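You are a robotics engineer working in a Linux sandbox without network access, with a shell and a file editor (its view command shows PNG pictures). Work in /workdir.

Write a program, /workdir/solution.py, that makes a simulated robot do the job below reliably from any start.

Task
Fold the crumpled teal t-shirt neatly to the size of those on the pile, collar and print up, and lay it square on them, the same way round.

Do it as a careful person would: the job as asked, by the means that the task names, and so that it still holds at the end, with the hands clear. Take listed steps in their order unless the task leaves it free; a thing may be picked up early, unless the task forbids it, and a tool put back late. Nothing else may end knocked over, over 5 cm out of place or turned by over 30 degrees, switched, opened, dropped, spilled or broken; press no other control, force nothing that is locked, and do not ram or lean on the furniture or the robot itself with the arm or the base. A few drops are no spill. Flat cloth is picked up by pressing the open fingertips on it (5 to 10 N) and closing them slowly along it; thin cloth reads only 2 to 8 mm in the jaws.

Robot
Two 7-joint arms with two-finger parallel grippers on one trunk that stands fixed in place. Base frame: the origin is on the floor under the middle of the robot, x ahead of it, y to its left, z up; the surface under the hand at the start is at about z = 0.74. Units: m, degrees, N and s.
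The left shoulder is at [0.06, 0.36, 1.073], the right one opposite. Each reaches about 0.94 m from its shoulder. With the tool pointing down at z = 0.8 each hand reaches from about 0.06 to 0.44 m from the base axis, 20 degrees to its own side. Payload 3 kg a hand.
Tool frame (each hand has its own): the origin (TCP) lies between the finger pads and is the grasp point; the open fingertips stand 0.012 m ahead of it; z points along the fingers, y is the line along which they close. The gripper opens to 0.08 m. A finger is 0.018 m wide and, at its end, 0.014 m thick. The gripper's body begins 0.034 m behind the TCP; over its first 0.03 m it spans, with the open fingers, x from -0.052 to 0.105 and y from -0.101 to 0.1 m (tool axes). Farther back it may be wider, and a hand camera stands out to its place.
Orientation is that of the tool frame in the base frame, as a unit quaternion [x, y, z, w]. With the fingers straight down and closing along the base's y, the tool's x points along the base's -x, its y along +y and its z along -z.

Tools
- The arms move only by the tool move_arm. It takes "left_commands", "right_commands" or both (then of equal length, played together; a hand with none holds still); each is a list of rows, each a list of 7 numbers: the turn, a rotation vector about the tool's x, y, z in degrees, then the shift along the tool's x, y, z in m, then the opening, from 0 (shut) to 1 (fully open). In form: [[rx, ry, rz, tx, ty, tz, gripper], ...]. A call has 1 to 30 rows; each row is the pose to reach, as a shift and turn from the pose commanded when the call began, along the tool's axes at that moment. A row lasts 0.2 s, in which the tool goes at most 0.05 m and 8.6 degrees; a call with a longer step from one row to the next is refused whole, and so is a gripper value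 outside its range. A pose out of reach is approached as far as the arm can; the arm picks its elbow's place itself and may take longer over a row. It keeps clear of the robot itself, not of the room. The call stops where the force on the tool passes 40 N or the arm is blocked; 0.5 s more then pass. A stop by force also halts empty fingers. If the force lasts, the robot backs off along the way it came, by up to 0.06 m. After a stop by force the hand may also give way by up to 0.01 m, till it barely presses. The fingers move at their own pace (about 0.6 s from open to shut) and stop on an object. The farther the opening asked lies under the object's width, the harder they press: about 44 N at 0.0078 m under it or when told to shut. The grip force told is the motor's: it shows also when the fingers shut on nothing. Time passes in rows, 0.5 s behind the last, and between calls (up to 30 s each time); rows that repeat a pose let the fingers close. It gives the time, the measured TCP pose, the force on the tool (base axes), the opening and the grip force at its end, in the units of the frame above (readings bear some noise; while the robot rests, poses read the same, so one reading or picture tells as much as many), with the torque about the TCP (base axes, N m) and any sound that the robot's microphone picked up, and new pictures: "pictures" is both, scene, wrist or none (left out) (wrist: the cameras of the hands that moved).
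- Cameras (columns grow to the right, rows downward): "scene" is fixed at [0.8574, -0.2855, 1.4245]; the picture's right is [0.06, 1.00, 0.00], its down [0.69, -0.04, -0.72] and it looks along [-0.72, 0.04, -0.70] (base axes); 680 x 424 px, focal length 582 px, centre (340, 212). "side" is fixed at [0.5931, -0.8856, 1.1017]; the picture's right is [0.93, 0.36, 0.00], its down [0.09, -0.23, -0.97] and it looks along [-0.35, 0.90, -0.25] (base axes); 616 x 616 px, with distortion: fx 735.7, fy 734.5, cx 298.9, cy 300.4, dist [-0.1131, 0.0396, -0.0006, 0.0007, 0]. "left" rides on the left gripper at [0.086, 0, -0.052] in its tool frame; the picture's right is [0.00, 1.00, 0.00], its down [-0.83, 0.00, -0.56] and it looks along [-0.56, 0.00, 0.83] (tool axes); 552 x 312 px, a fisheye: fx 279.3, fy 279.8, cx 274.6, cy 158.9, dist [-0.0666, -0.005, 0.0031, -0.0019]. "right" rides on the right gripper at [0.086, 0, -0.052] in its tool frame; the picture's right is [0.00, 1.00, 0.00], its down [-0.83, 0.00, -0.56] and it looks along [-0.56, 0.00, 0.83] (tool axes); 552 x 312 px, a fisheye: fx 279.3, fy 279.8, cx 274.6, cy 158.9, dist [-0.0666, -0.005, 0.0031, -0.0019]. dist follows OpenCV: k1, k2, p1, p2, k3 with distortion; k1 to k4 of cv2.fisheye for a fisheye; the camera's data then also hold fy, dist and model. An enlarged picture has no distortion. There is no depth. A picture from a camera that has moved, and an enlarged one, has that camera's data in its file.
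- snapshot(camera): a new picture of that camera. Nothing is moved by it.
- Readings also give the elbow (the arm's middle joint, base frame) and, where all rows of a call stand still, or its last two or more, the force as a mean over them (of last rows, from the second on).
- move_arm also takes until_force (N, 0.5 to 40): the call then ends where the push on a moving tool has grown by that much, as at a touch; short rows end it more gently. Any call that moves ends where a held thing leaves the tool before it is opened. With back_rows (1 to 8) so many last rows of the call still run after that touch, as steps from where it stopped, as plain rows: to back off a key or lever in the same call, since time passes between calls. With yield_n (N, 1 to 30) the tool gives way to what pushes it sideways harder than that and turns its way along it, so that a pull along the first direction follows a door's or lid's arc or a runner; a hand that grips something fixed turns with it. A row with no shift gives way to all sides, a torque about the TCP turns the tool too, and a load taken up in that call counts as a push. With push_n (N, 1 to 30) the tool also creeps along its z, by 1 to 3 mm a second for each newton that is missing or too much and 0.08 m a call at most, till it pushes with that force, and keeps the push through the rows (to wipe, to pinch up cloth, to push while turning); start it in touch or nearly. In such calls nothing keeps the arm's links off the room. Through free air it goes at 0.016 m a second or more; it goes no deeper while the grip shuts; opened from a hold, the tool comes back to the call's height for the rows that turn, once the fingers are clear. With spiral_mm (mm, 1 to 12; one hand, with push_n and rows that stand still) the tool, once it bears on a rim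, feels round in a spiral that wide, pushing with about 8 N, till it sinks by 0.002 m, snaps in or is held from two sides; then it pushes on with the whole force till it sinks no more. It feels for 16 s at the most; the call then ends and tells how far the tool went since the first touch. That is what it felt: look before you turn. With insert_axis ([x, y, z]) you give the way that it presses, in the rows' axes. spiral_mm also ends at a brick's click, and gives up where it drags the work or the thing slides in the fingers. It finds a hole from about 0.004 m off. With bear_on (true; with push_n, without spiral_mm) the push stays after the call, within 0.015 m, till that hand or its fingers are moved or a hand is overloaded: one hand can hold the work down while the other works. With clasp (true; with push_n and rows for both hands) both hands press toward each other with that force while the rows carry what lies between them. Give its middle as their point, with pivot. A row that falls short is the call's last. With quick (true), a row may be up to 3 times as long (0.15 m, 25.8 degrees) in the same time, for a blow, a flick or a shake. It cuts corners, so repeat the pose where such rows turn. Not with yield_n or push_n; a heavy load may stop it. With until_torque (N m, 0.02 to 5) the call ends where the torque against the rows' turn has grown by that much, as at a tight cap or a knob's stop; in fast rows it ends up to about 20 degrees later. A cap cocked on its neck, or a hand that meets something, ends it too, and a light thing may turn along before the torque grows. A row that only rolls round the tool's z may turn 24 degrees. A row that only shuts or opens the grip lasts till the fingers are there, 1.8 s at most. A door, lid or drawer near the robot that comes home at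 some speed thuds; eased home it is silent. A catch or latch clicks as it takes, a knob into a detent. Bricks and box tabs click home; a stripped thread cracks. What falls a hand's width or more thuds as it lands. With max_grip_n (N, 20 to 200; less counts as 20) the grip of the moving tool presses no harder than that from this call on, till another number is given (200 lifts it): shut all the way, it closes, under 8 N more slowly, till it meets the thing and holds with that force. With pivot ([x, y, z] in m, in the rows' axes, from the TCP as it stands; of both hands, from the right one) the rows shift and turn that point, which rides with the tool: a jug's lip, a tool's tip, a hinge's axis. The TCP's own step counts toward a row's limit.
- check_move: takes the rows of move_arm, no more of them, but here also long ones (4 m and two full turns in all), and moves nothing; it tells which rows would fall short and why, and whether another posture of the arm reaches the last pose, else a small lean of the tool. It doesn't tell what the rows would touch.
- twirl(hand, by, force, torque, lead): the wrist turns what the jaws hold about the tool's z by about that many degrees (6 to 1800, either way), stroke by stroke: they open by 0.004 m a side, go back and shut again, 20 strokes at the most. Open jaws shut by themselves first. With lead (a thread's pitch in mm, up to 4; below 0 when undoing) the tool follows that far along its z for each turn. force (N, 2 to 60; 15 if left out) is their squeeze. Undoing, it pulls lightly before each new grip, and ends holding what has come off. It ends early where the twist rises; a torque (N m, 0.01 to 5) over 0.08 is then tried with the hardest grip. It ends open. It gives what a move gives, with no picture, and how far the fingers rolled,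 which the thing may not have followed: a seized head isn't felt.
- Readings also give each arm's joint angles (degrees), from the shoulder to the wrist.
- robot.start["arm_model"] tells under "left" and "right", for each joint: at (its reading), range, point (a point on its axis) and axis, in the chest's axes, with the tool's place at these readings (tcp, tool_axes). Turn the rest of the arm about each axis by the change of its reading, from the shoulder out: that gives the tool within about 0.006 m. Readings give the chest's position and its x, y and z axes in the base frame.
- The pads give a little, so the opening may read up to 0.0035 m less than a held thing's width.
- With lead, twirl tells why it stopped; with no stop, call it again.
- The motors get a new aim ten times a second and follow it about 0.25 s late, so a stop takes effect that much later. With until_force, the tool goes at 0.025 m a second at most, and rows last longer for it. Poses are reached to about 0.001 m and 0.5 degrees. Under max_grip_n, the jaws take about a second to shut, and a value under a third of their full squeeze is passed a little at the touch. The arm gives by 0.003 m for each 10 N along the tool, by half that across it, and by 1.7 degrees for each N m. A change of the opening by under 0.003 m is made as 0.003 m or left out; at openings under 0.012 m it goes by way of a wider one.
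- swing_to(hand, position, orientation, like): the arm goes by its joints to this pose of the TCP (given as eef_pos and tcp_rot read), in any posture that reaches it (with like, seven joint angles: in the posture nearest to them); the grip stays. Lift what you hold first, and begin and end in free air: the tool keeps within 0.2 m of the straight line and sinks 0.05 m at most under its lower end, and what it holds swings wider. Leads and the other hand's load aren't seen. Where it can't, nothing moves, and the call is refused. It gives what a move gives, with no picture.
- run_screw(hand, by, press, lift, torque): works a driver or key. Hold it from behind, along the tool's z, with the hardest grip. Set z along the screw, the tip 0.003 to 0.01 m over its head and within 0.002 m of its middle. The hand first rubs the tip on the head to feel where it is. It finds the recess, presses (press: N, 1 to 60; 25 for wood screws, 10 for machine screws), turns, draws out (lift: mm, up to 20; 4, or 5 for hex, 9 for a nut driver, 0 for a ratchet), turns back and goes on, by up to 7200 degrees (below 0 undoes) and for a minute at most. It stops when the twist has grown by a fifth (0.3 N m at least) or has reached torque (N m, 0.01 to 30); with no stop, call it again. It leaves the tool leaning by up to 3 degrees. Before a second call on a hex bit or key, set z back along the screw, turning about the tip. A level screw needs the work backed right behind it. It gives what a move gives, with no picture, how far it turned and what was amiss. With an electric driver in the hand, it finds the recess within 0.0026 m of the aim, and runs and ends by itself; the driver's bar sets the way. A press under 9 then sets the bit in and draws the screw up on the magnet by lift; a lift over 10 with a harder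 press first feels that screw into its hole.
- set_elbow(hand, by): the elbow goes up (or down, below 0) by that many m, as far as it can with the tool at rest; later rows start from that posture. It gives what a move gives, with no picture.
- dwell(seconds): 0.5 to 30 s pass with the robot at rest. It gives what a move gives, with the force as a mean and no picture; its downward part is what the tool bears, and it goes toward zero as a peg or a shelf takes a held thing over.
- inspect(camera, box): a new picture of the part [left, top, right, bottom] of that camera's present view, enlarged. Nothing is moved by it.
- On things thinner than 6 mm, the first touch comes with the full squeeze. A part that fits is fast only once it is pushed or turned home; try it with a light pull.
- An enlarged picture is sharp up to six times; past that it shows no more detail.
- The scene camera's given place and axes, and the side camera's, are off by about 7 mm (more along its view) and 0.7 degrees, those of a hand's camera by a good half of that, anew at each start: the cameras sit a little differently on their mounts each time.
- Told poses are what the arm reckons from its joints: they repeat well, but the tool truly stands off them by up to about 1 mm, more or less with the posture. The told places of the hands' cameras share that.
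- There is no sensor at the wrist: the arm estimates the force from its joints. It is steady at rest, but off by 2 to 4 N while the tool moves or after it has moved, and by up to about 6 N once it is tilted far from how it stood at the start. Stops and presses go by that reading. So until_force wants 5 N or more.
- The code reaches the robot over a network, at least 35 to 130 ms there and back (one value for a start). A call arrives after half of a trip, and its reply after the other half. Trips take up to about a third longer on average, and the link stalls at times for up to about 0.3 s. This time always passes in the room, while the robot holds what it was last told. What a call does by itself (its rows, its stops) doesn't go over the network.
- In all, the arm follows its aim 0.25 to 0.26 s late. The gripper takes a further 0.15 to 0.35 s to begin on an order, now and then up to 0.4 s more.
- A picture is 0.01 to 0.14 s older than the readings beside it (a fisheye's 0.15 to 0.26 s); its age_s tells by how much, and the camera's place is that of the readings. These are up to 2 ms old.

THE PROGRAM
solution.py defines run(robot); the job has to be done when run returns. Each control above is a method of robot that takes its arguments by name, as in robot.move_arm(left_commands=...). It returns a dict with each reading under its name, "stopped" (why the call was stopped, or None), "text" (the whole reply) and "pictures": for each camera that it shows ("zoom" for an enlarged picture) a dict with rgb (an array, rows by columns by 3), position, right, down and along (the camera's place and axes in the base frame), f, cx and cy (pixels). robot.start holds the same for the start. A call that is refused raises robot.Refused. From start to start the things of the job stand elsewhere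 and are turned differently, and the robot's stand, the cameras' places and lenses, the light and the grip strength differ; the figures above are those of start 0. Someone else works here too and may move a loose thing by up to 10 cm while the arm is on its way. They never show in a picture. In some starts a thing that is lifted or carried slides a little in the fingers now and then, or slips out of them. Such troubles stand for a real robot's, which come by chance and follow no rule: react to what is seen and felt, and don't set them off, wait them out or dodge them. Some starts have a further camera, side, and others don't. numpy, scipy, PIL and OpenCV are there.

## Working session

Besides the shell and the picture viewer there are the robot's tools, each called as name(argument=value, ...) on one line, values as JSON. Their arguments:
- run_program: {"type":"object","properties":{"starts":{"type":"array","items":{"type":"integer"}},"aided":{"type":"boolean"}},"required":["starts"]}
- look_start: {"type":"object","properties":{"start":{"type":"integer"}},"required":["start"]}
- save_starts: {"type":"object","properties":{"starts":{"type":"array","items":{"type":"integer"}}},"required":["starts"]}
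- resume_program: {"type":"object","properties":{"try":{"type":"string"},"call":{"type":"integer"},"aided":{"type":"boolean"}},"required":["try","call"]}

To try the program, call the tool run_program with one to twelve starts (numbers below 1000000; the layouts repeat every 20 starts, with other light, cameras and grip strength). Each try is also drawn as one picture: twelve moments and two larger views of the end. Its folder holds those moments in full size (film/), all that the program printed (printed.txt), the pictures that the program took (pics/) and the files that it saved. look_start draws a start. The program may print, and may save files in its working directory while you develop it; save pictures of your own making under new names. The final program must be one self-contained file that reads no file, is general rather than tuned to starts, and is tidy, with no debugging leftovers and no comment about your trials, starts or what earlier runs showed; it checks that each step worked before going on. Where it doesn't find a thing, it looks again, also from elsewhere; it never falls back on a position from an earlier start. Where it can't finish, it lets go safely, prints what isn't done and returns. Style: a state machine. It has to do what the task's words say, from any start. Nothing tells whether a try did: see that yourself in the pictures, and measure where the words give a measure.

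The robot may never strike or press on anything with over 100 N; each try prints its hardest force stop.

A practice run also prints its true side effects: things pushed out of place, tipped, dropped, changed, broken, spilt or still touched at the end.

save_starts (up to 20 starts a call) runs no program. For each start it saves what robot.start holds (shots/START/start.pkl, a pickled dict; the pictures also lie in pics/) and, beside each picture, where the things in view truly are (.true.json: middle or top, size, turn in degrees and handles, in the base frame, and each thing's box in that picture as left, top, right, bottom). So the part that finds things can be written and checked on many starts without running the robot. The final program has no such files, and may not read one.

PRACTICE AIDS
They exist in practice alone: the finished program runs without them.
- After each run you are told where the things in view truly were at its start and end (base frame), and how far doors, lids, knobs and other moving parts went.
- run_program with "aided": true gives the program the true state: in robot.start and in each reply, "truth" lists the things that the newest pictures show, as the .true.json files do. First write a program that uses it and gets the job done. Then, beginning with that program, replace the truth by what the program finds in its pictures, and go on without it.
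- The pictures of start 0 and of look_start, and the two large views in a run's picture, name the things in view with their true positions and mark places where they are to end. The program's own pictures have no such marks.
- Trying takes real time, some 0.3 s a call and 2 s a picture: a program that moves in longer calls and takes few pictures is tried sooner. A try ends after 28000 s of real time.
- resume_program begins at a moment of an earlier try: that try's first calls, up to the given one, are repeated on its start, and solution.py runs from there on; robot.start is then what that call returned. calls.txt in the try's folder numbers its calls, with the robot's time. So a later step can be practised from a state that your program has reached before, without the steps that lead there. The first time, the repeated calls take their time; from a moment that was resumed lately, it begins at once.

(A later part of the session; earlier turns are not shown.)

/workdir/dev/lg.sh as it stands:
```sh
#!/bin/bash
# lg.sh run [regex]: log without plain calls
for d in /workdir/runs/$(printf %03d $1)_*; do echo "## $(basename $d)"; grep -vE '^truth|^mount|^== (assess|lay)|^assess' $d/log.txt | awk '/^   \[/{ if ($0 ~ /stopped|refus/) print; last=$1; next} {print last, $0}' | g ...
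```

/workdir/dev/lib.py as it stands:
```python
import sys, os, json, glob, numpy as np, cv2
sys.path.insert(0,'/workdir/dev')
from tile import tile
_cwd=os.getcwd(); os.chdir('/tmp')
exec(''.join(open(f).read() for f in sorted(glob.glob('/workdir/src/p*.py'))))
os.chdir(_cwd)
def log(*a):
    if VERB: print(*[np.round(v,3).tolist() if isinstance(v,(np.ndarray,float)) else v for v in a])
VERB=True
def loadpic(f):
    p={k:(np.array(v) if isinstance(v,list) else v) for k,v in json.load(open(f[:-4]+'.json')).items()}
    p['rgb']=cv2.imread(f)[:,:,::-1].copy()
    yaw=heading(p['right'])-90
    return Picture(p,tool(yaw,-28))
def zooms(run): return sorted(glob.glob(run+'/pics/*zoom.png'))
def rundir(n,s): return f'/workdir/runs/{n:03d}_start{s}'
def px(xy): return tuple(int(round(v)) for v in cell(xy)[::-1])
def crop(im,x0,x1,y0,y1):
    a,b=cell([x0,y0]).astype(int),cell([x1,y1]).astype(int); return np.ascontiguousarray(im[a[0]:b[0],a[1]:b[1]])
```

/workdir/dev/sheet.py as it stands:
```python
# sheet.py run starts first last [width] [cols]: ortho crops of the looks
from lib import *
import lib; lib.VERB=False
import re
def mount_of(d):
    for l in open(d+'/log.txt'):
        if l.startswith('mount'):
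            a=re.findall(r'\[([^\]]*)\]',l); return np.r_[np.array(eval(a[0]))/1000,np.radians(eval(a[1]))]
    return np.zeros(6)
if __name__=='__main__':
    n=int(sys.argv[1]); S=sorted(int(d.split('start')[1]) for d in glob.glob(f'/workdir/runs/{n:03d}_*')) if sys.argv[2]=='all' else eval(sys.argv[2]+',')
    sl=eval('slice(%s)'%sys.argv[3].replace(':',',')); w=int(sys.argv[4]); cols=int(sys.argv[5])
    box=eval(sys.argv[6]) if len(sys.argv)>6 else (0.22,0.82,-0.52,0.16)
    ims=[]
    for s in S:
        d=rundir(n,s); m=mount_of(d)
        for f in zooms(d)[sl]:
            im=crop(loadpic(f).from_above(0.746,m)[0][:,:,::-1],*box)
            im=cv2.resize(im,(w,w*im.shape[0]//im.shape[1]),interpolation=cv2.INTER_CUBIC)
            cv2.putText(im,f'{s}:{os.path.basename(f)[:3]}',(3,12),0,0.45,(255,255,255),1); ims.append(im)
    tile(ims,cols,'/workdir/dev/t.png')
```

```bash
cd /workdir; cat src/p2.py src/p3.py
```

```text
# ---------------------------------------------------------------- seeing

PIXEL = 0.002
ORIGIN = np.array([0.15, -1.10])
GRID = np.stack(np.meshgrid(ORIGIN[0] + PIXEL * np.arange(460), ORIGIN[1] + PIXEL * np.arange(700), indexing="ij"), -1)
TUB_RIM = TABLE + 0.07
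PILE_TOP = TABLE + 0.048
WIDE, NARROW = [96, 5, 456, 305], [116, 5, 436, 285]


def cell(xy):
    """Row and column of a place in the maps."""
    return (np.asarray(xy, float) - ORIGIN) / PIXEL


def sample(field, xy, order=1):
    rc = np.moveaxis(cell(xy), -1, 0)
    return ndimage.map_coordinates(field, rc.reshape(2, -1), order=order, mode="nearest").reshape(rc.shape[1:])


def disc(radius):
    size = 2 * int(round(radius / PIXEL)) + 1
    return cv2.getStructuringElement(cv2.MORPH_ELLIPSE, (size, size))


def opened(mask, radius):
    return cv2.morphologyEx(mask.astype(np.uint8), cv2.MORPH_OPEN, disc(radius)) > 0


def closed(mask, radius):
    return cv2.morphologyEx(mask.astype(np.uint8), cv2.MORPH_CLOSE, disc(radius)) > 0


def grown(mask, radius):
    return cv2.dilate(mask.astype(np.uint8), disc(radius)) > 0


def area(mask):
    return np.count_nonzero(mask) * PIXEL ** 2


def blobs(mask, least):
    """The connected parts of at least that area, the largest first."""
    count, labels, stats, _ = cv2.connectedComponentsWithStats(mask.astype(np.uint8))
    order = sorted(range(1, count), key=lambda k: -stats[k, cv2.CC_STAT_AREA])
    return [labels == k for k in order if stats[k, cv2.CC_STAT_AREA] * PIXEL ** 2 >= least]


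def outline(mask):
    contours, _ = cv2.findContours(mask.astype(np.uint8), cv2.RETR_EXTERNAL, cv2.CHAIN_APPROX_NONE)
    return ORIGIN + PIXEL * max(contours, key=len)[:, 0, ::-1]


def box_around(mask):
    """Centre, heading of the long side (within 90 degrees of x), length and width of the least box."""
    centre, (a, b), angle = cv2.minAreaRect((1000 * outline(mask)).astype(np.float32))
    return np.array(centre) / 1000, wrap(angle if a > b else angle + 90, 180), max(a, b) / 1000, min(a, b) / 1000


def inside_box(centre, angle, length, width):
    return np.all(abs(turned(GRID - centre, -angle)) < (length / 2, width / 2), -1)


def nearest(points, xy):
    return points[np.argmin(np.linalg.norm(points - xy, axis=-1))]


def diameter(points):
    hull = cv2.convexHull(points.astype(np.float32))[:, 0].astype(float)
    distances = np.linalg.norm(hull[:, None] - hull[None], axis=-1)
    i, j = np.unravel_index(distances.argmax(), distances.shape)
    return hull[i], hull[j]


class Picture:
    """An enlarged picture of the right hand's camera; mount is the camera's shift and turn on the hand."""

    def __init__(self, data, hand_rot):
        self.data = data
        self.told_axes = np.array([data["right"], data["down"], data["along"]], float)
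        self.hand = hand_rot

    def camera(self, mount):
        position = np.asarray(self.data["position"]) + self.hand.apply(mount[:3])
        return position, Rot.from_rotvec(self.hand.apply(mount[3:])).apply(self.told_axes)

    def pixels(self, xy, z, mount):
        position, axes = self.camera(mount)
        rays = np.concatenate([xy - position[:2], np.full(xy.shape[:-1] + (1,), z - position[2])], -1) @ axes.T
        return self.data["f"] * rays[..., :2] / np.maximum(rays[..., 2:], 1e-3) + (self.data["cx"], self.data["cy"])

    def places(self, pixels, z, mount):
        position, axes = self.camera(mount)
        rays = np.c_[(pixels - (self.data["cx"], self.data["cy"])) / self.data["f"], np.ones(len(pixels))] @ axes
        return position[:2] + rays[:, :2] * ((z - position[2]) / rays[:, 2:])

    def from_above(self, z, mount):
        """The picture as a map of the plane at height z, and where that plane is in view."""
        uv = self.pixels(GRID, z, mount).astype(np.float32)
        rgb = cv2.remap(self.data["rgb"], uv[..., 0], uv[..., 1], cv2.INTER_LINEAR)
        position = self.camera(mount)[0]
        rays = np.dstack([GRID - position[:2], np.full(GRID.shape[:2], z - position[2])]) @ self.hand.as_matrix()
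        past_fingers = np.arctan2(-rays[..., 0], rays[..., 2]) < np.radians(48.5)
        inside = np.all((uv > 1) & (uv < np.array(self.data["rgb"].shape[1::-1]) - 2), -1)
        return rgb, inside & past_fingers


def texture(rgb):
    grey = np.log(rgb.astype(np.float32).mean(-1) + 8)
    return cv2.GaussianBlur(grey, (0, 0), 1.0) - cv2.GaussianBlur(grey, (0, 0), 8.0)


def calibrate(pictures):
    """The camera's true mount: the one with which the table top looks the same from all sides."""
    mount = np.zeros(6)
    spread = np.array([0.005] * 3 + [np.radians(0.5)] * 3)
    for _ in range(3):
        maps = [p.from_above(TABLE + 0.001, mount) for p in pictures]
        greys = [np.clip(128 + 700 * texture(rgb), 0, 255).astype(np.uint8) for rgb, _ in maps]
        matches = []
        for k in range(1, len(pictures)):
            shared = ~grown(~(maps[0][1] & maps[k][1]), 0.03)
            here = cv2.goodFeaturesToTrack(greys[0], 500, 0.003, 14, mask=shared.astype(np.uint8))
            if here is None:
                continue
            there, found, _ = cv2.calcOpticalFlowPyrLK(greys[0], greys[k], here, None, winSize=(35, 35), maxLevel=2)
            again, _, _ = cv2.calcOpticalFlowPyrLK(greys[k], greys[0], there, None, winSize=(35, 35), maxLevel=2)
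            good = (found[:, 0] > 0) & (np.linalg.norm(again - here, axis=-1)[:, 0] < 0.5)
            matches.append((k, *(pictures[i].pixels(ORIGIN + PIXEL * p[good, 0, ::-1], TABLE + 0.001, mount)
                                 for i, p in ((0, here), (k, there)))))

        def misfit(scaled):
            gaps = [pictures[0].places(a, TABLE + 0.001, scaled * spread)
                    - pictures[k].places(b, TABLE + 0.001, scaled * spread) for k, a, b in matches]
            return np.concatenate([g.ravel() / 0.001 for g in gaps] + [scaled] * 2)

        scaled = mount / spread
        for tolerance in (20, 8, 4, 2, 1, 1):
            gaps = misfit(scaled)
            slopes = np.stack([(misfit(scaled + step) - gaps) / 0.01 for step in 0.01 * np.eye(6)], -1)
            weights = 1 / np.hypot(1, gaps / tolerance)
            weights[-12:] = 1
            scaled -= np.linalg.lstsq(slopes * weights[:, None], gaps * weights, rcond=None)[0]
        mount = scaled * spread
    log("mount", mount[:3] * 1000, np.degrees(mount[3:]), [len(m[1]) for m in matches], float(np.mean(abs(misfit(scaled)) < 1.5)))  #D
    return mount


def channels(rgb):
    return np.moveaxis(cv2.GaussianBlur(rgb.astype(np.float32), (0, 0), 0.7) + 1, -1, 0)


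def greenish(rgb):
    """Where the picture is green or teal, and how blue it is there."""
    r, g, b = channels(rgb)
    return (g > 1.15 * r) & (g > 14), (b - r) / np.maximum(g - r, 1)


def teal_threshold(rgb, seen):
    """The blueness that parts the teal cloth from the green mat."""
    green, blueness = greenish(rgb)
    values = np.clip(blueness[opened(green & seen, 0.006)], -0.3, 1.3)
    threshold = 0.6
    for _ in range(5):
        low, high = values[values < threshold], values[values >= threshold]
        if min(len(low), len(high)) < 500:
            break
        threshold = 0.45 * np.median(low) + 0.55 * np.median(high)
    return threshold


def print_on(rgb, mask):
    """The white and yellow of the print on a piece of cloth."""
    r, g, b = channels(rgb)
    cloth = np.median(r[mask] / g[mask])
    return mask & (r / g > 0.45 * cloth + 0.52) & (g > np.median(g[mask])) & (g > 0.62 * r)


def find_tub(rgb, seen):
    """Box around the pale tub, in a map at the height of its rim. Glare on the wood is pale too,
    but only the tub has a sharp outline all round."""
    r, g, b = channels(rgb)
    paleness = np.where(g < 1.1 * r, b / r, 0)
    slope = ndimage.maximum_filter(ndimage.gaussian_gradient_magnitude(paleness, 1.0), 5)
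    best, sharpest = None, 0.02
    for threshold in np.arange(0.5, 0.86, 0.04):
        pale = ndimage.binary_fill_holes(opened(seen & (paleness > threshold), 0.002))
        for blob in blobs(opened(pale, 0.02), 0.025):
            box = box_around(blob)
            if 0.14 < box[3] < 0.30 and box[2] < 0.38 and area(blob) > 0.85 * box[2] * box[3]:
                sharpness = np.percentile(sample(slope, outline(blob)), 30) + 0.01 * area(blob) / (box[2] * box[3])
                if sharpness > sharpest:
                    best, sharpest = box, sharpness
    return best


class View:
    """What a picture shows of the table."""

    def __init__(self, picture, mount, threshold):
        self.picture, self.mount, self.threshold = picture, mount, threshold

    def cloth(self, z, ignore=False):
        """The map at height z, where it is in view, and the pieces of teal cloth in it, print included."""
        rgb, seen = self.picture.from_above(z, self.mount)
        green, blueness = greenish(rgb)
        teal = opened(seen & green & (blueness > self.threshold) & np.logical_not(ignore), 0.002)
        return rgb, seen, blobs(ndimage.binary_fill_holes(closed(teal, 0.002)), 0.008)

    def tub(self):
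        return find_tub(*self.picture.from_above(TUB_RIM, self.mount))


def relief(views, places, levels):
    """The heights, out of these levels, at which two views of these places look most alike."""
    def smooth(field):
        return cv2.GaussianBlur(field, (0, 0), 5.0)

    textures, likeness = [texture(view.picture.data["rgb"]) for view in views], []
    for z in levels:
        a, b = (cv2.remap(grain, view.picture.pixels(places, z, view.mount).astype(np.float32), None, cv2.INTER_LINEAR)
                for grain, view in zip(textures, views))
        likeness.append(smooth(a * b) / np.sqrt(smooth(a * a) * smooth(b * b) + 1e-12))
    return levels[np.argmax(likeness, 0)]


# ---------------------------------------------------------------- the shirt's pattern

# Points of the flat shirt: distance from the hem, and from the middle line towards one side.
HEM_CORNER, SLEEVE_TIP, SHOULDER_SEAM = (0.0, 0.16), (0.33, 0.243), (0.392, 0.126)
NECK_POINT, DAISY = (0.438, 0.052), (0.308, 0.0)
HALF_PATTERN = np.array([HEM_CORNER, (0.258, 0.159), (0.252, 0.197), SLEEVE_TIP, (0.364, 0.185), SHOULDER_SEAM,
                         (0.424, 0.066), NECK_POINT, (0.426, 0.0)])
PATTERN = np.concatenate([HALF_PATTERN, HALF_PATTERN[-2::-1] * (1, -1)])
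MIDDLE = np.array([0.22, 0.0])


def densified(polygon, step):
    return np.concatenate([np.linspace(a, b, max(1, round(np.linalg.norm(b - a) / step)), endpoint=False)
                           for a, b in zip(polygon, np.roll(polygon, -1, 0))])


EDGE = densified(PATTERN, 0.008)
PATTERN_AREA = cv2.contourArea(PATTERN.astype(np.float32))


def painted(polygon, coarse=1):
    canvas = np.zeros((GRID.shape[0] // coarse, GRID.shape[1] // coarse), np.uint8)
    return cv2.fillPoly(canvas, [np.round(cell(polygon)[:, ::-1] / coarse * 16).astype(np.int32)], 1, shift=4)


class Shape:
    """The pattern as it lies on the table: x, y and heading of its middle, its stretch in length and
    width and, if it is folded once, the heading of the fold's normal and its distance from the middle."""

    def __init__(self, values):
        self.values = np.array(values, float)
        self.centre, self.angle, self.stretch = self.values[:2], wrap(self.values[2]), self.values[3:5]
        self.flat = len(values) == 5
        self.match = 0.0

    def unfolded(self, points):
        return self.centre + turned((np.asarray(points) - MIDDLE) * self.stretch, self.angle)

    def beyond_fold(self, xy):
        if self.flat:
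            return np.full(np.shape(xy)[:-1], -1.0)
        return (xy - self.centre) @ direction(self.values[5]) - self.values[6]

    def place(self, points):
        xy = self.unfolded(points)
        if self.flat:
            return xy
        return xy - 2 * np.maximum(self.beyond_fold(xy), 0)[..., None] * direction(self.values[5])

    def layers(self, coarse=1):
        xy = self.unfolded(EDGE)
        if self.flat:
            return [painted(xy, coarse)]
        beyond, normal = self.beyond_fold(xy)[:, None], direction(self.values[5])
        return [painted(xy - np.maximum(beyond, 0) * normal, coarse),
                painted(xy - (beyond + np.maximum(beyond, 0)) * normal, coarse)]

    def overlap(self, mask, coarse):
        layers = self.layers(coarse)
        cover = layers[0] | layers[-1]
        return cv2.countNonZero(cover & mask) / cv2.countNonZero(cover | mask)

    def corner(self, edge, point, outward, inset):
        """A place just inside the silhouette's corner at that point of the pattern, and its outward heading."""
        expected = self.place(point)
        out = unit(self.place(point + 0.001 * np.asarray(outward)) - expected)
        distance = np.linalg.norm(edge - expected, axis=1)
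        near = edge[distance < max(0.045, distance.min() + 0.025)]
        reach = near @ out
        return near[reach > reach.max() - 0.003].mean(0) - inset * out, heading(out)

    def single(self, point, margin):
        """Whether no other layer of the shirt comes that near to this point of the pattern."""
        if self.flat:
            return True
        other = self.layers()[int(self.beyond_fold(self.unfolded(point)) < 0)]
        return not sample(grown(other, margin), self.place(point), 0)

    def wearers_left(self, white):
        """The side (1 or -1) of the pattern that is the wearer's left, or None if the print can't tell."""
        spots = DAISY + np.array([r * direction(a) for r in (0.015, 0.026) for a in range(0, 360, 30)])
        xy = self.unfolded(spots)
        layers = self.layers()
        for index in range(len(layers)):
            clear = (self.beyond_fold(xy) > 0) == index
            if not self.flat:
                clear &= ~sample(grown(layers[1 - index], 0.008), self.place(spots), 0)
            if clear.mean() > 0.2:
                front_up = sample(grown(white, 0.012), self.place(spots)[clear], 0).mean() > 0.3
                return (-1 if front_up else 1) * (-1 if index else 1)
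        return None


def coarse_mask(mask, coarse):
    return np.ascontiguousarray(mask[::coarse, ::coarse]).astype(np.uint8)


def refine_shape(mask, start):
    """The shape near the given one that covers the silhouette best."""
    small = coarse_mask(mask, 2)
    steps = np.array([0.015, 0.015, 6, 0.03, 0.03, 4, 0.015])[:len(start)]

    def cost(values):
        return -Shape(values).overlap(small, 2) + 1.5 * np.sum((values[3:5] - 1) ** 2)

    best = np.array(start, float)
    for size in (1.0, 0.5):
        best = optimize.minimize(cost, best, method="Nelder-Mead", options={
            "initial_simplex": np.vstack([best, best + size * np.diag(steps)]), "maxfev": 220}).x
    shape = Shape(best)
    shape.match = -cost(best)
    return shape


def fit_shape(mask):
    """The flat or once folded pattern that best explains a silhouette."""
    small = coarse_mask(mask, 4)
    centre = GRID[mask].mean(0)

    def best_of(starts, count):
        chosen = []
        for start in sorted(starts, key=lambda s: -Shape(s).overlap(small, 4)):
            if len(chosen) < count and all(abs(wrap(start[2] - c[2])) > 25 or start[5:6] != c[5:6] for c in chosen):
                chosen.append(start)
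        return max((refine_shape(mask, start) for start in chosen), key=lambda shape: shape.match)

    flat = best_of([[*centre, angle, 1, 1] for angle in range(0, 360, 8)], 3)
    if flat.match > 0.94:
        return flat
    edge = outline(mask)
    hull = cv2.approxPolyDP(cv2.convexHull(edge.astype(np.float32)), 0.02, True)[:, 0].astype(float)
    sides = sorted(zip(hull, np.roll(hull, -1, 0)), key=lambda side: -np.linalg.norm(side[0] - side[1]))
    starts = []
    for a, b in sides[:3]:
        along = unit(b - a)
        normal = turned(along, 90) * np.sign(turned(along, 90) @ (a - centre))
        rim = np.percentile(edge @ normal, 85)
        for angle in range(0, 360, 9):
            for depth in np.arange(0, 0.18, 0.015):
                middle = (centre @ along) * along + (rim - depth) * normal
                starts.append([*middle, angle, 1, 1, heading(normal), depth])
    folded = best_of(starts, 10)
    return folded if folded.match > flat.match + 0.035 else flat


# ---------------------------------------------------------------- folded shirts

PATCH = np.stack(np.meshgrid(*[np.arange(-0.12, 0.12, PIXEL)] * 2, indexing="ij"), -1)


class Packet:
    """A folded shirt seen from above: the middle and size of its outline and the heading of its collar,
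    which lies opposite the print."""

    def __init__(self, mask, white):
        self.centre, angle, a, b = box_around(mask)
        self.edge = outline(mask)
        self.print_up = area(white) > 0.0015
        self.print_at = GRID[white].mean(0) if self.print_up else self.centre
        opposite = heading(self.centre - self.print_at) if self.print_up else angle
        quarters = round(wrap(opposite - angle) / 90)
        self.angle = wrap(angle + 90 * quarters)
        self.size = np.array((b, a) if quarters % 2 else (a, b))
        self.fill = area(mask) / (a * b)
        self.heights = self.top = self.peak = None
        self.bulge = max(self.bulge_of_side(side) for side in (1, -1))

    def local(self, xy):
        """Places in the packet's own axes: towards the collar, and to the left of that."""
        return turned(xy - self.centre, -self.angle)

    def bulge_of_side(self, side):
        """How far anything sticks out of the straight line of a long side."""
        along, out = (self.local(self.edge) * (1, side)).T
        stations = np.linspace(-0.38, 0.3, 25) * self.size[0]
        profile = np.array([out[abs(along - s) < 0.004].max(initial=0) for s in stations])
        lines = np.linspace(-0.08, 0.08, 9)[:, None] * stations
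        return np.min(np.max(profile - lines, 1) - np.percentile(profile - lines, 20, axis=1))

    def measure_height(self, views, levels):
        self.heights = relief(views, self.centre + turned(PATCH, self.angle), levels)
        self.top, self.peak = np.percentile(self.heights[np.all(abs(PATCH) < self.size / 2 - 0.028, -1)], (50, 97))

    def height_at(self, xy):
        distances = np.linalg.norm(PATCH - self.local(xy), axis=-1)
        return np.median(self.heights[distances < distances.min() + 0.01])

    def __repr__(self): return f"c{self.centre.round(3).tolist()} a{self.angle:.1f} {self.size[0]:.3f}x{self.size[1]:.3f} fill{self.fill:.2f} print{self.local(self.print_at).round(3).tolist()} b{1e3*self.bulge:.0f} h{self.top or 0:.3f},{self.peak or 0:.3f}"  #D
```

run_program(starts=[62,64,68,69,75,61,63,66,79,70,73,77], aided=true)

```text
start 62: the program ran to its end; ended at 421 s after 204 calls; force stops 0; side effects: none; picture: runs/050_start62/film.png
truly, at the start (base frame, m): teal t-shirt middle [0.447, -0.259, 0.772], its own corners (two of the hem, then the upper outer ends) [[0.526, -0.254, 0.741], [0.454, -0.263, 0.741], [0.398, -0.161, 0.741], [0.502, -0.336, 0.741]], the middle of its top edge [0.363, -0.237, 0.745], 20% lying open; washing tub middle [0.636, 0.079, 0.775], turned -14.0 degrees; folded t-shirt middle [0.463, -0.678, 0.777], turned -91.0 degrees
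truly, at the end (base frame, m): teal t-shirt middle [0.451, -0.674, 0.803], its own corners (two of the hem, then the upper outer ends) [[0.529, -0.642, 0.803], [0.514, -0.717, 0.805], [0.468, -0.718, 0.799], [0.458, -0.594, 0.81]], the middle of its top edge [0.566, -0.667, 0.789], 28% lying open; washing tub middle [0.637, 0.08, 0.775], turned -14.0 degrees
Done.

start 64: the program ran to its end; ended at 952 s after 470 calls; force stops 0; side effects: none; picture: runs/050_start64/film.png
truly, at the start (base frame, m): teal t-shirt middle [0.447, -0.359, 0.772], its own corners (two of the hem, then the upper outer ends) [[0.526, -0.355, 0.741], [0.454, -0.364, 0.741], [0.398, -0.261, 0.741], [0.502, -0.436, 0.741]], the middle of its top edge [0.363, -0.337, 0.745], 20% lying open; washing tub middle [0.626, -0.029, 0.775], turned 18.0 degrees; folded t-shirt middle [0.472, -0.751, 0.777], turned -96.0 degrees; folded t-shirt middle [0.482, -0.754, 0.756], turned -99.0 degrees
truly, at the end (base frame, m): teal t-shirt middle [0.471, -0.742, 0.803], its own corners (two of the hem, then the upper outer ends) [[0.559, -0.721, 0.798], [0.52, -0.798, 0.8], [0.5, -0.714, 0.816], [0.483, -0.675, 0.797]], the middle of its top edge [0.581, -0.762, 0.789], 27% lying open; washing tub middle [0.634, -0.023, 0.775], turned 18.0 degrees
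Done.

start 68: the program ran to its end; ended at 765 s after 382 calls; force stops 0; side effects: none; picture: runs/050_start68/film.png
truly, at the start (base frame, m): teal t-shirt middle [0.453, -0.291, 0.772], its own corners (two of the hem, then the upper outer ends) [[0.374, -0.295, 0.741], [0.446, -0.286, 0.741], [0.503, -0.389, 0.741], [0.398, -0.214, 0.741]], the middle of its top edge [0.537, -0.313, 0.745], 20% lying open; washing tub middle [0.613, 0.027, 0.775], turned -6.0 degrees; folded t-shirt middle [0.477, -0.704, 0.777], turned -58.0 degrees; folded t-shirt middle [0.483, -0.699, 0.756], turned -61.0 degrees; pile board middle [0.479, -0.698, 0.743], turned -60.0 degrees
truly, at the end (base frame, m): teal t-shirt middle [0.458, -0.715, 0.803], its own corners (two of the hem, then the upper outer ends) [[0.501, -0.631, 0.799], [0.535, -0.714, 0.789], [0.482, -0.762, 0.804], [0.445, -0.668, 0.796]], the middle of its top edge [0.548, -0.641, 0.793], 27% lying open; washing tub middle [0.615, 0.025, 0.775], turned -6.0 degrees
Done.

start 69: the program ran to its end; ended at 418 s after 203 calls; force stops 0; side effects: none; picture: runs/050_start69/film.png
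truly, at the start (base frame, m): teal t-shirt middle [0.447, -0.309, 0.772], its own corners (two of the hem, then the upper outer ends) [[0.526, -0.304, 0.741], [0.454, -0.313, 0.741], [0.398, -0.211, 0.741], [0.502, -0.386, 0.741]], the middle of its top edge [0.363, -0.287, 0.745], 20% lying open; washing tub middle [0.616, 0.018, 0.775], turned 17.0 degrees; folded t-shirt middle [0.502, -0.736, 0.777], turned -67.0 degrees; folded t-shirt middle [0.509, -0.729, 0.756], turned -69.0 degrees; pile board middle [0.505, -0.73, 0.743], turned -68.0 degrees
truly, at the end (base frame, m): teal t-shirt middle [0.489, -0.737, 0.803], its own corners (two of the hem, then the upper outer ends) [[0.541, -0.666, 0.796], [0.557, -0.743, 0.797], [0.491, -0.684, 0.814], [0.498, -0.694, 0.803]], the middle of its top edge [0.583, -0.689, 0.789], 27% lying open; washing tub middle [0.617, 0.019, 0.775], turned 17.0 degrees
Done.

start 75: the program ran to its end; ended at 968 s after 473 calls; force stops 0; side effects: none; picture: runs/050_start75/film.png
truly, at the start (base frame, m): teal t-shirt middle [0.447, -0.309, 0.772], its own corners (two of the hem, then the upper outer ends) [[0.526, -0.304, 0.741], [0.454, -0.313, 0.741], [0.398, -0.211, 0.741], [0.502, -0.386, 0.741]], the middle of its top edge [0.363, -0.287, 0.745], 20% lying open; washing tub middle [0.606, 0.033, 0.775], turned -4.0 degrees; folded t-shirt middle [0.461, -0.7, 0.777], turned -111.0 degrees; folded t-shirt middle [0.47, -0.697, 0.756], turned -114.0 degrees
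truly, at the end (base frame, m): teal t-shirt middle [0.453, -0.696, 0.802], its own corners (two of the hem, then the upper outer ends) [[0.539, -0.694, 0.799], [0.506, -0.743, 0.804], [0.446, -0.75, 0.802], [0.472, -0.62, 0.802]], the middle of its top edge [0.563, -0.738, 0.789], 29% lying open; washing tub middle [0.613, 0.036, 0.775], turned -5.0 degrees
Done.

start 61: the program ran to its end; ended at 949 s after 449 calls; force stops 0; side effects: none; picture: runs/050_start61/film.png
truly, at the start (base frame, m): teal t-shirt middle [0.447, -0.359, 0.772], its own corners (two of the hem, then the upper outer ends) [[0.526, -0.354, 0.741], [0.454, -0.363, 0.741], [0.398, -0.261, 0.741], [0.502, -0.436, 0.741]], the middle of its top edge [0.363, -0.337, 0.745], 20% lying open; folded t-shirt middle [0.416, -0.768, 0.777], turned -86.0 degrees; washing tub middle [0.61, -0.013, 0.775], turned -6.0 degrees; folded t-shirt middle [0.428, -0.761, 0.756], turned -88.0 degrees; pile board middle [0.421, -0.763, 0.743], turned -87.0 degrees
truly, at the end (base frame, m): teal t-shirt middle [0.403, -0.761, 0.803], its own corners (two of the hem, then the upper outer ends) [[0.481, -0.731, 0.797], [0.471, -0.801, 0.808], [0.426, -0.812, 0.798], [0.41, -0.696, 0.797]], the middle of its top edge [0.522, -0.747, 0.789], 28% lying open; washing tub middle [0.613, -0.011, 0.775], turned -6.0 degrees
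Done.

start 63: the program ran to its end; ended at 1011 s after 502 calls; force stops 0; side effects: none; picture: runs/050_start63/film.png
truly, at the start (base frame, m): teal t-shirt middle [0.497, -0.359, 0.772], its own corners (two of the hem, then the upper outer ends) [[0.576, -0.354, 0.741], [0.504, -0.363, 0.741], [0.448, -0.261, 0.741], [0.552, -0.436, 0.741]], the middle of its top edge [0.413, -0.337, 0.745], 20% lying open; folded t-shirt middle [0.472, -0.759, 0.777], turned -114.0 degrees; folded t-shirt middle [0.481, -0.754, 0.756], turned -116.0 degrees; pile board middle [0.478, -0.757, 0.743], turned -115.0 degrees; washing tub middle [0.667, -0.022, 0.775], turned 6.0 degrees
truly, at the end (base frame, m): teal t-shirt middle [0.457, -0.754, 0.802], its own corners (two of the hem, then the upper outer ends) [[0.529, -0.73, 0.806], [0.478, -0.832, 0.789], [0.407, -0.837, 0.802], [0.493, -0.732, 0.797]], the middle of its top edge [0.56, -0.805, 0.789], 28% lying open; washing tub middle [0.668, -0.021, 0.775], turned 6.0 degrees
Done.

start 66: the program ran to its end; ended at 1301 s after 643 calls; force stops 0; side effects: none; picture: runs/050_start66/film.png
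truly, at the start (base frame, m): teal t-shirt middle [0.547, -0.409, 0.772], its own corners (two of the hem, then the upper outer ends) [[0.626, -0.404, 0.741], [0.554, -0.413, 0.741], [0.498, -0.311, 0.741], [0.602, -0.486, 0.741]], the middle of its top edge [0.463, -0.387, 0.745], 20% lying open; washing tub middle [0.744, -0.051, 0.775], turned -9.0 degrees
truly, at the end (base frame, m): teal t-shirt middle [0.548, -0.284, 0.755], its own corners (two of the hem, then the upper outer ends) [[0.566, -0.067, 0.742], [0.419, -0.144, 0.743], [0.612, -0.378, 0.758], [0.509, -0.297, 0.745]], the middle of its top edge [0.637, -0.456, 0.753], 38% lying open

start 79: the program ran to its end; ended at 615 s after 295 calls; force stops 0; side effects: none; picture: runs/050_start79/film.png
truly, at the start (base frame, m): teal t-shirt middle [0.503, -0.441, 0.772], its own corners (two of the hem, then the upper outer ends) [[0.424, -0.445, 0.741], [0.496, -0.436, 0.741], [0.553, -0.539, 0.741], [0.448, -0.364, 0.741]], the middle of its top edge [0.587, -0.463, 0.745], 20% lying open; washing tub middle [0.672, -0.119, 0.775], turned 9.0 degrees
truly, at the end (base frame, m): teal t-shirt middle [0.504, -0.878, 0.804], its own corners (two of the hem, then the upper outer ends) [[0.526, -0.836, 0.802], [0.534, -0.933, 0.813], [0.505, -0.943, 0.802], [0.517, -0.792, 0.793]], the middle of its top edge [0.61, -0.886, 0.789], 26% lying open; washing tub middle [0.67, -0.116, 0.775], turned 9.0 degrees
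Done.

start 70: the program ran to its end; ended at 428 s after 203 calls; force stops 0; side effects: none; picture: runs/050_start70/film.png
truly, at the start (base frame, m): teal t-shirt middle [0.447, -0.359, 0.772], its own corners (two of the hem, then the upper outer ends) [[0.526, -0.354, 0.741], [0.454, -0.363, 0.741], [0.398, -0.261, 0.741], [0.502, -0.436, 0.741]], the middle of its top edge [0.363, -0.337, 0.745], 20% lying open; washing tub middle [0.579, 0.005, 0.775], turned 4.0 degrees; folded t-shirt middle [0.466, -0.768, 0.777], turned -75.0 degrees; folded t-shirt middle [0.475, -0.755, 0.756], turned -78.0 degrees; pile board middle [0.47, -0.762, 0.743], turned -76.0 degrees
truly, at the end (base frame, m): teal t-shirt middle [0.456, -0.77, 0.803], its own corners (two of the hem, then the upper outer ends) [[0.521, -0.706, 0.797], [0.519, -0.78, 0.798], [0.468, -0.845, 0.802], [0.448, -0.695, 0.809]], the middle of its top edge [0.563, -0.747, 0.789], 28% lying open; washing tub middle [0.566, 0.005, 0.775], turned 4.0 degrees
Done.

start 73: the program ran to its end; ended at 851 s after 425 calls; force stops 0; side effects: none; picture: runs/050_start73/film.png
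truly, at the start (base frame, m): teal t-shirt middle [0.453, -0.391, 0.772], its own corners (two of the hem, then the upper outer ends) [[0.374, -0.395, 0.741], [0.446, -0.386, 0.741], [0.503, -0.489, 0.741], [0.398, -0.314, 0.741]], the middle of its top edge [0.537, -0.413, 0.745], 20% lying open; washing tub middle [0.668, -0.054, 0.775], turned 8.0 degrees
truly, at the end (base frame, m): teal t-shirt middle [0.47, -0.836, 0.803], its own corners (two of the hem, then the upper outer ends) [[0.546, -0.812, 0.799], [0.541, -0.853, 0.803], [0.482, -0.85, 0.795], [0.469, -0.767, 0.797]], the middle of its top edge [0.583, -0.82, 0.789], 27% lying open; washing tub middle [0.668, -0.052, 0.775], turned 8.0 degrees
Done.

start 77: the program ran to its end; ended at 571 s after 272 calls; force stops 0; side effects: none; picture: runs/050_start77/film.png
truly, at the start (base frame, m): teal t-shirt middle [0.447, -0.359, 0.772], its own corners (two of the hem, then the upper outer ends) [[0.526, -0.354, 0.741], [0.454, -0.363, 0.741], [0.398, -0.261, 0.741], [0.502, -0.436, 0.741]], the middle of its top edge [0.363, -0.337, 0.745], 20% lying open; washing tub middle [0.65, -0.012, 0.775], turned 6.0 degrees; folded t-shirt middle [0.458, -0.773, 0.777], turned -83.0 degrees; folded t-shirt middle [0.47, -0.764, 0.756], turned -85.0 degrees
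truly, at the end (base frame, m): teal t-shirt middle [0.447, -0.778, 0.803], its own corners (two of the hem, then the upper outer ends) [[0.522, -0.746, 0.797], [0.513, -0.811, 0.8], [0.458, -0.842, 0.816], [0.432, -0.708, 0.796]], the middle of its top edge [0.558, -0.753, 0.789], 28% lying open; washing tub middle [0.654, -0.009, 0.775], turned 6.0 degrees
Done.
```

```bash
cd /workdir/dev; cp -r ../src src_050; cat summ.py; cat fin.py; python3 summ.py 50 | cut -c1-700
```

```text
import sys,glob,re
n=int(sys.argv[1]); pat=sys.argv[2] if len(sys.argv)>2 else 'XXX'
for d in sorted(glob.glob(f'/workdir/runs/{n:03d}_*'),key=lambda d:int(d.split('start')[1])):
    o=[]; call=0
    for l in open(d+'/log.txt'):
        l=l.rstrip(); m=re.match(r'\s+\[(\d+)\]',l)
        if m: call=m.group(1)
        if l.startswith('lay '): o.append(l.split()[1])
        elif l.startswith('== ') and l[3:] not in('assess','lay','survey','park_tub'): o.append(l[3:]+'@'+str(call))
        elif l.startswith('variant'): o.append('v'+l[8:])
        elif l.startswith(('SETB','Trace')): o.append('!'+l[8:50]+'@'+str(call))
        elif 'stopped' in l: o.append('<'+re.sub(r'.*stopped in row \d+ ','',l)[:45]+'>')
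        elif re.match(pat,l): o.append('{'+l+'}')
    print(d.split('start')[1]+':',' '.join(o))
# fin.py runs(comma) [w] [cols]: end views and true end measures
from lib import *
import lib; lib.VERB=False
from sheet import mount_of
import re
w=int(sys.argv[2]) if len(sys.argv)>2 else 300; cols=int(sys.argv[3]) if len(sys.argv)>3 else 4; what=sys.argv[4] if len(sys.argv)>4 else 'pt12'
ims=[]
def ortho(f,m,c,a,z,txt):
    P=loadpic(f); s=np.linspace(-0.15,0.15,w); g=c+turned(np.stack(np.meshgrid(-s,-s,indexing='ij'),-1),a)
    uv=P.pixels(g,z,m).astype(np.float32); im=cv2.remap(P.data['rgb'][:,:,::-1],uv[...,0],uv[...,1],cv2.INTER_CUBIC).copy()
    k=w/0.3; cv2.rectangle(im,(int(w/2-k*0.088),int(w/2-k*0.107)),(int(w/2+k*0.088),int(w/2+k*0.107)),(255,255,255),1)
    cv2.putText(im,txt,(3,12),0,0.42,(255,255,255),1); return im
def pose(l):
    g=re.search(r'c(\[.*?\]) a(\S+)',l); return np.array(eval(g[1])),float(g[2])
for n in sys.argv[1].split(','):
  for d in sorted(glob.glob(f'/workdir/runs/{int(n):03d}_*'),key=lambda d:int(d.split('start')[1])):
    m=mount_of(d); s=d.split('start')[1]; Z=zooms(d); k=-1; T=None; pk=pl=pile=None; TP=[]
    for l in open(d+'/log.txt'):
        if '] inspect' in l: k+=1
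        if l.startswith('truth {'): T=json.loads(l[6:])
        if l.startswith('pile '): pile=pose(l)
        if l.startswith('truthpile') and '0.777]' in l: TP.append(np.array(eval(l[10:l.index(']')+1]))[:2])
        if l.startswith('packet '): pk=(k,pose(l),T,l.strip())
        if l.startswith('placed '): pl=(k,T,l.strip())
    if not pl: print(n,s,'not placed'); continue
    def loc(T,c,a):
        if not T: return ''
        f=lambda p:(1000*turned(np.array(p)[...,:2]-c,-a)).round().astype(int).tolist()
        return f"mid{f(T['centre'])} neck{f(T['neck'])} hem{f(T['own_corners'][:2])} corners{f(T['corners'])} top{T['top_z']}"
    print(f'{n}/{s}',pk[3][7:],'\n   before',loc(pk[2],*pk[1]),'\n   after ',loc(pl[1],*pile),'pile',*[(1000*turned(t-pile[0],-pile[1])).round().astype(int).tolist() for t in TP[:1]+TP[-1:]])
    if 'p' in what: ims.append(ortho(Z[pk[0]],m,*pk[1],0.765,f'{n}/{s} packet'))
    if 't' in what: ims.append(ortho(Z[pl[0]],m,*pile,0.808,f'{n}/{s} placed'))
    for j in (1,2):
        if str(j) in what and pl[0]+j<len(Z): ims.append(cv2.resize(cv2.imread(Z[pl[0]+j]),(w,w),interpolation=cv2.INTER_AREA))
tile(ims,cols,'/workdir/dev/t.png')
61: streak@33 streak@47 tips shoulders swap hem hem shoulders fold_left@173 fold_right@184 !the first side is not neat@189 recover@189 streak@193 tips streak@225 tips shoulders swap hem hem shoulders fold_left@351 fold_right@362 fold_half@378 check_packet@395 tow@412 check_pile@423 return_tub@436 return_tub@445
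62: streak@33 tips hem hem fold_left@105 fold_right@116 fold_half@132 check_packet@149 tow@166 check_pile@178 return_tub@191 return_tub@200
63: streak@33 tips shoulders shoulders streak@101 tips shoulders hem fold_left@171 fold_right@182 fold_half@198 check_packet@215 tow@232 check_pile@246 streak@259 streak@274 streak@288 streak@302 tips shoulders hem hem fold_left@393 fold_right@404 fold_half@420 check_packet@437 tow@454 check_pile@466 return_tub@479 return_tub@488 return_tub@498
64: streak@33 tips shoulders hem fold_left@103 fold_right@114 fold_half@130 check_packet@147 tow@164 check_pile@177 streak@190 streak@204 streak@218 streak@232 tips !the fingers took too little@254 recover@254 tips streak@278 tips hem hem shoulders fold_left@370 fold_right@381 fold_half@397 check_packet@415 tow@432 check_pile@444 return_tub@457 return_tub@466
66: streak@43 tips shoulders hem fold_left@113 fold_right@124 fold_half@140 check_packet@157 streak@175 streak@187 streak@199 tips streak@231 tips shoulders swap hem hem fold_left@339 fold_right@350 fold_half@366 check_packet@383 streak@400 streak@412 tips shoulders swap hem streak@500 tips shoulders hem fold_left@570 fold_right@581 fold_half@597 check_packet@614 streak@631 streak@643
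68: streak@33 tips shoulders swap hem streak@121 tips streak@153 tips hem swap hem hem shoulders fold_left@283 fold_right@294 fold_half@310 check_packet@327 tow@344 check_pile@356 return_tub@369 return_tub@378
69: streak@33 tips shoulders hem fold_left@103 fold_right@114 fold_half@130 check_packet@147 <(right hand): the arm was blocked (arm near t> <(right hand): the arm was blocked (arm near t> <(right hand): the arm was blocked (arm near t> tow@164 check_pile@177 return_tub@190 return_tub@199
70: streak@33 tips hem hem fold_left@105 fold_right@116 fold_half@132 check_packet@149 tow@166 check_pile@177 return_tub@190 return_tub@199
73: streak@33 tips shoulders swap hem streak@121 tips streak@153 streak@167 tips streak@199 tips shoulders swap hem hem shoulders fold_left@326 fold_right@337 fold_half@353 check_packet@370 tow@387 check_pile@399 return_tub@412 return_tub@421
75: streak@33 tips shoulders hem hem fold_left@123 fold_right@134 fold_half@150 check_packet@167 streak@184 streak@196 tips shoulders streak@246 tips shoulders swap hem hem shoulders fold_left@372 fold_right@383 fold_half@399 check_packet@416 tow@433 check_pile@447 return_tub@460 return_tub@469
77: streak@33 streak@47 tips shoulders swap hem hem shoulders fold_left@173 fold_right@184 fold_half@200 check_packet@217 tow@234 check_pile@246 return_tub@259 return_tub@268
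79: streak@33 tips shoulders swap hem streak@121 tips shoulders hem fold_left@191 fold_right@202 fold_half@218 check_packet@235 tow@252 check_pile@269 return_tub@282 return_tub@291
```

```bash
cd /workdir/dev; ./lg.sh 50 '^(packet|beyond|pile |strip)' | cut -c1-200 | head -120
```

```text
## 050_start61
## 050_start62
## 050_start63
## 050_start64
## 050_start66
## 050_start68
## 050_start69
## 050_start70
## 050_start73
## 050_start75
## 050_start77
## 050_start79
```

```bash
cd /workdir/dev; python3 fin.py 50 300 6 pt
```

```text
50/61 c[0.532, -0.109] a-180.0 0.236x0.178 fill0.92 print[-0.023, 0.008] b2 h0.765,0.779 
   before mid[-18, 1] neck[105, 14] hem[[56, 16], [52, -37]] corners[[99, -84], [100, 84], [-114, 95], [-117, -87]] top0.778 
   after  mid[-10, 6] neck[110, 10] hem[[71, 29], [55, -40]] corners[[-106, 98], [-95, -84], [89, -88], [111, 86]] top0.835 pile [3, -2] [3, -2]
50/62 c[0.537, -0.093] a-178.0 0.223x0.182 fill0.93 print[-0.022, 0.004] b3 h0.773,0.779 
   before mid[-12, 2] neck[101, 3] hem[[63, 27], [54, -35]] corners[[99, -77], [99, 87], [-112, 86], [-107, -90]] top0.781 
   after  mid[-7, 3] neck[108, 10] hem[[71, 35], [56, -40]] corners[[-108, 78], [-93, -96], [106, -69], [101, 95]] top0.83 pile [5, -1] [5, -1]
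50/63 c[0.537, -0.093] a-176.5 0.223x0.183 fill0.88 print[-0.031, -0.004] b5 h0.771,0.783 
   before mid[-12, -2] neck[97, -4] hem[[46, 40], [53, -76]] corners[[111, -69], [93, 83], [-106, 95], [-101, -94]] top0.789 
   after  mid[-11, -2] neck[104, -7] hem[[45, 49], [39, -65]] corners[[-92, -98], [103, -80], [95, 95], [-111, 86]] top0.831 pile [4, 0] [4, -1]
50/64 c[0.54, -0.099] a-175.1 0.222x0.175 fill0.93 print[-0.028, 0.003] b2 h0.769,0.783 
   before mid[-11, 5] neck[104, 8] hem[[73, 29], [59, -45]] corners[[102, -81], [98, 91], [-110, 92], [-113, -86]] top0.784 
   after  mid[-2, 7] neck[110, -2] hem[[84, 37], [53, -44]] corners[[-92, -88], [83, -88], [114, 86], [-100, 88]] top0.838 pile [0, -2] [0, -3]
50 66 not placed
50/68 c[0.535, -0.115] a179.2 0.219x0.180 fill0.89 print[-0.026, -0.001] b4 h0.771,0.781 
   before mid[-13, 1] neck[88, 2] hem[[67, 32], [66, -38]] corners[[108, -59], [95, 84], [-110, 89], [-109, -87]] top0.786 
   after  mid[-17, 0] neck[98, 15] hem[[63, 49], [48, -40]] corners[[-120, 78], [-99, -98], [101, -33], [83, 105]] top0.829 pile [4, 0] [4, -1]
50/69 c[0.523, -0.129] a171.5 0.221x0.179 fill0.93 print[-0.025, 0.003] b3 h0.765,0.781 
   before mid[-11, 1] neck[103, 7] hem[[65, 35], [63, -34]] corners[[97, 95], [-107, 93], [-108, -89], [96, -78]] top0.782 
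   after  mid[-10, 5] neck[96, 8] hem[[67, 47], [49, -30]] corners[[-110, 86], [-98, -94], [84, -76], [92, 106]] top0.835 pile [2, 0] [2, 0]
50/70 c[0.53, -0.112] a174.7 0.214x0.178 fill0.93 print[-0.033, 0.005] b2 h0.773,0.787 
   before mid[-7, 0] neck[104, -3] hem[[71, 38], [74, -40]] corners[[106, 83], [-92, 92], [-105, -89], [97, -79]] top0.789 
   after  mid[-9, -1] neck[100, -6] hem[[70, 44], [49, -27]] corners[[-101, 89], [-97, -96], [111, -62], [101, 87]] top0.836 pile [1, -1] [1, -1]
50/73 c[0.534, -0.109] a-175.7 0.224x0.178 fill0.92 print[-0.03, 0.001] b4 h0.767,0.775 
   before mid[-12, 3] neck[108, -1] hem[[61, 6], [59, -20]] corners[[101, -81], [97, 96], [-111, 86], [-109, -90]] top0.78 
   after  mid[-9, -1] neck[105, -8] hem[[70, 7], [57, -32]] corners[[-101, 85], [-100, -98], [87, -93], [102, 90]] top0.828 pile [1, 0] [1, -1]
50/75 c[0.54, -0.096] a-175.2 0.230x0.177 fill0.93 print[-0.025, 0.004] b2 h0.765,0.773 
   before mid[-12, 2] neck[109, 10] hem[[64, 30], [57, -20]] corners[[99, -90], [99, 95], [-112, 95], [-108, -90]] top0.776 
   after  mid[-6, -1] neck[112, -2] hem[[74, 31], [60, -27]] corners[[-95, -92], [78, -104], [112, 85], [-106, 91]] top0.828 pile [3, -2] [3, -2]
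50/77 c[0.533, -0.093] a-178.2 0.227x0.182 fill0.92 print[-0.03, 0.008] b3 h0.767,0.775 
   before mid[-14, 0] neck[104, 16] hem[[62, 19], [50, -40]] corners[[102, -93], [91, 96], [-113, 87], [-111, -91]] top0.779 
   after  mid[-10, -4] neck[104, 2] hem[[69, 15], [50, -48]] corners[[-103, 82], [-104, -94], [85, -111], [98, 88]] top0.827 pile [2, -1] [2, -1]
50/79 c[0.527, -0.097] a-180.0 0.214x0.178 fill0.94 print[-0.023, 0.006] b3 h0.771,0.781 
   before mid[-12, 2] neck[100, 0] hem[[6, 36], [26, -48]] corners[[96, -89], [92, 92], [-104, 91], [-104, -84]] top0.784 
   after  mid[0, 0] neck[106, -12] hem[[24, 41], [28, -56]] corners[[-96, -81], [87, -109], [114, 83], [-86, 92]] top0.833 pile [4, -3] [3, -6]
```

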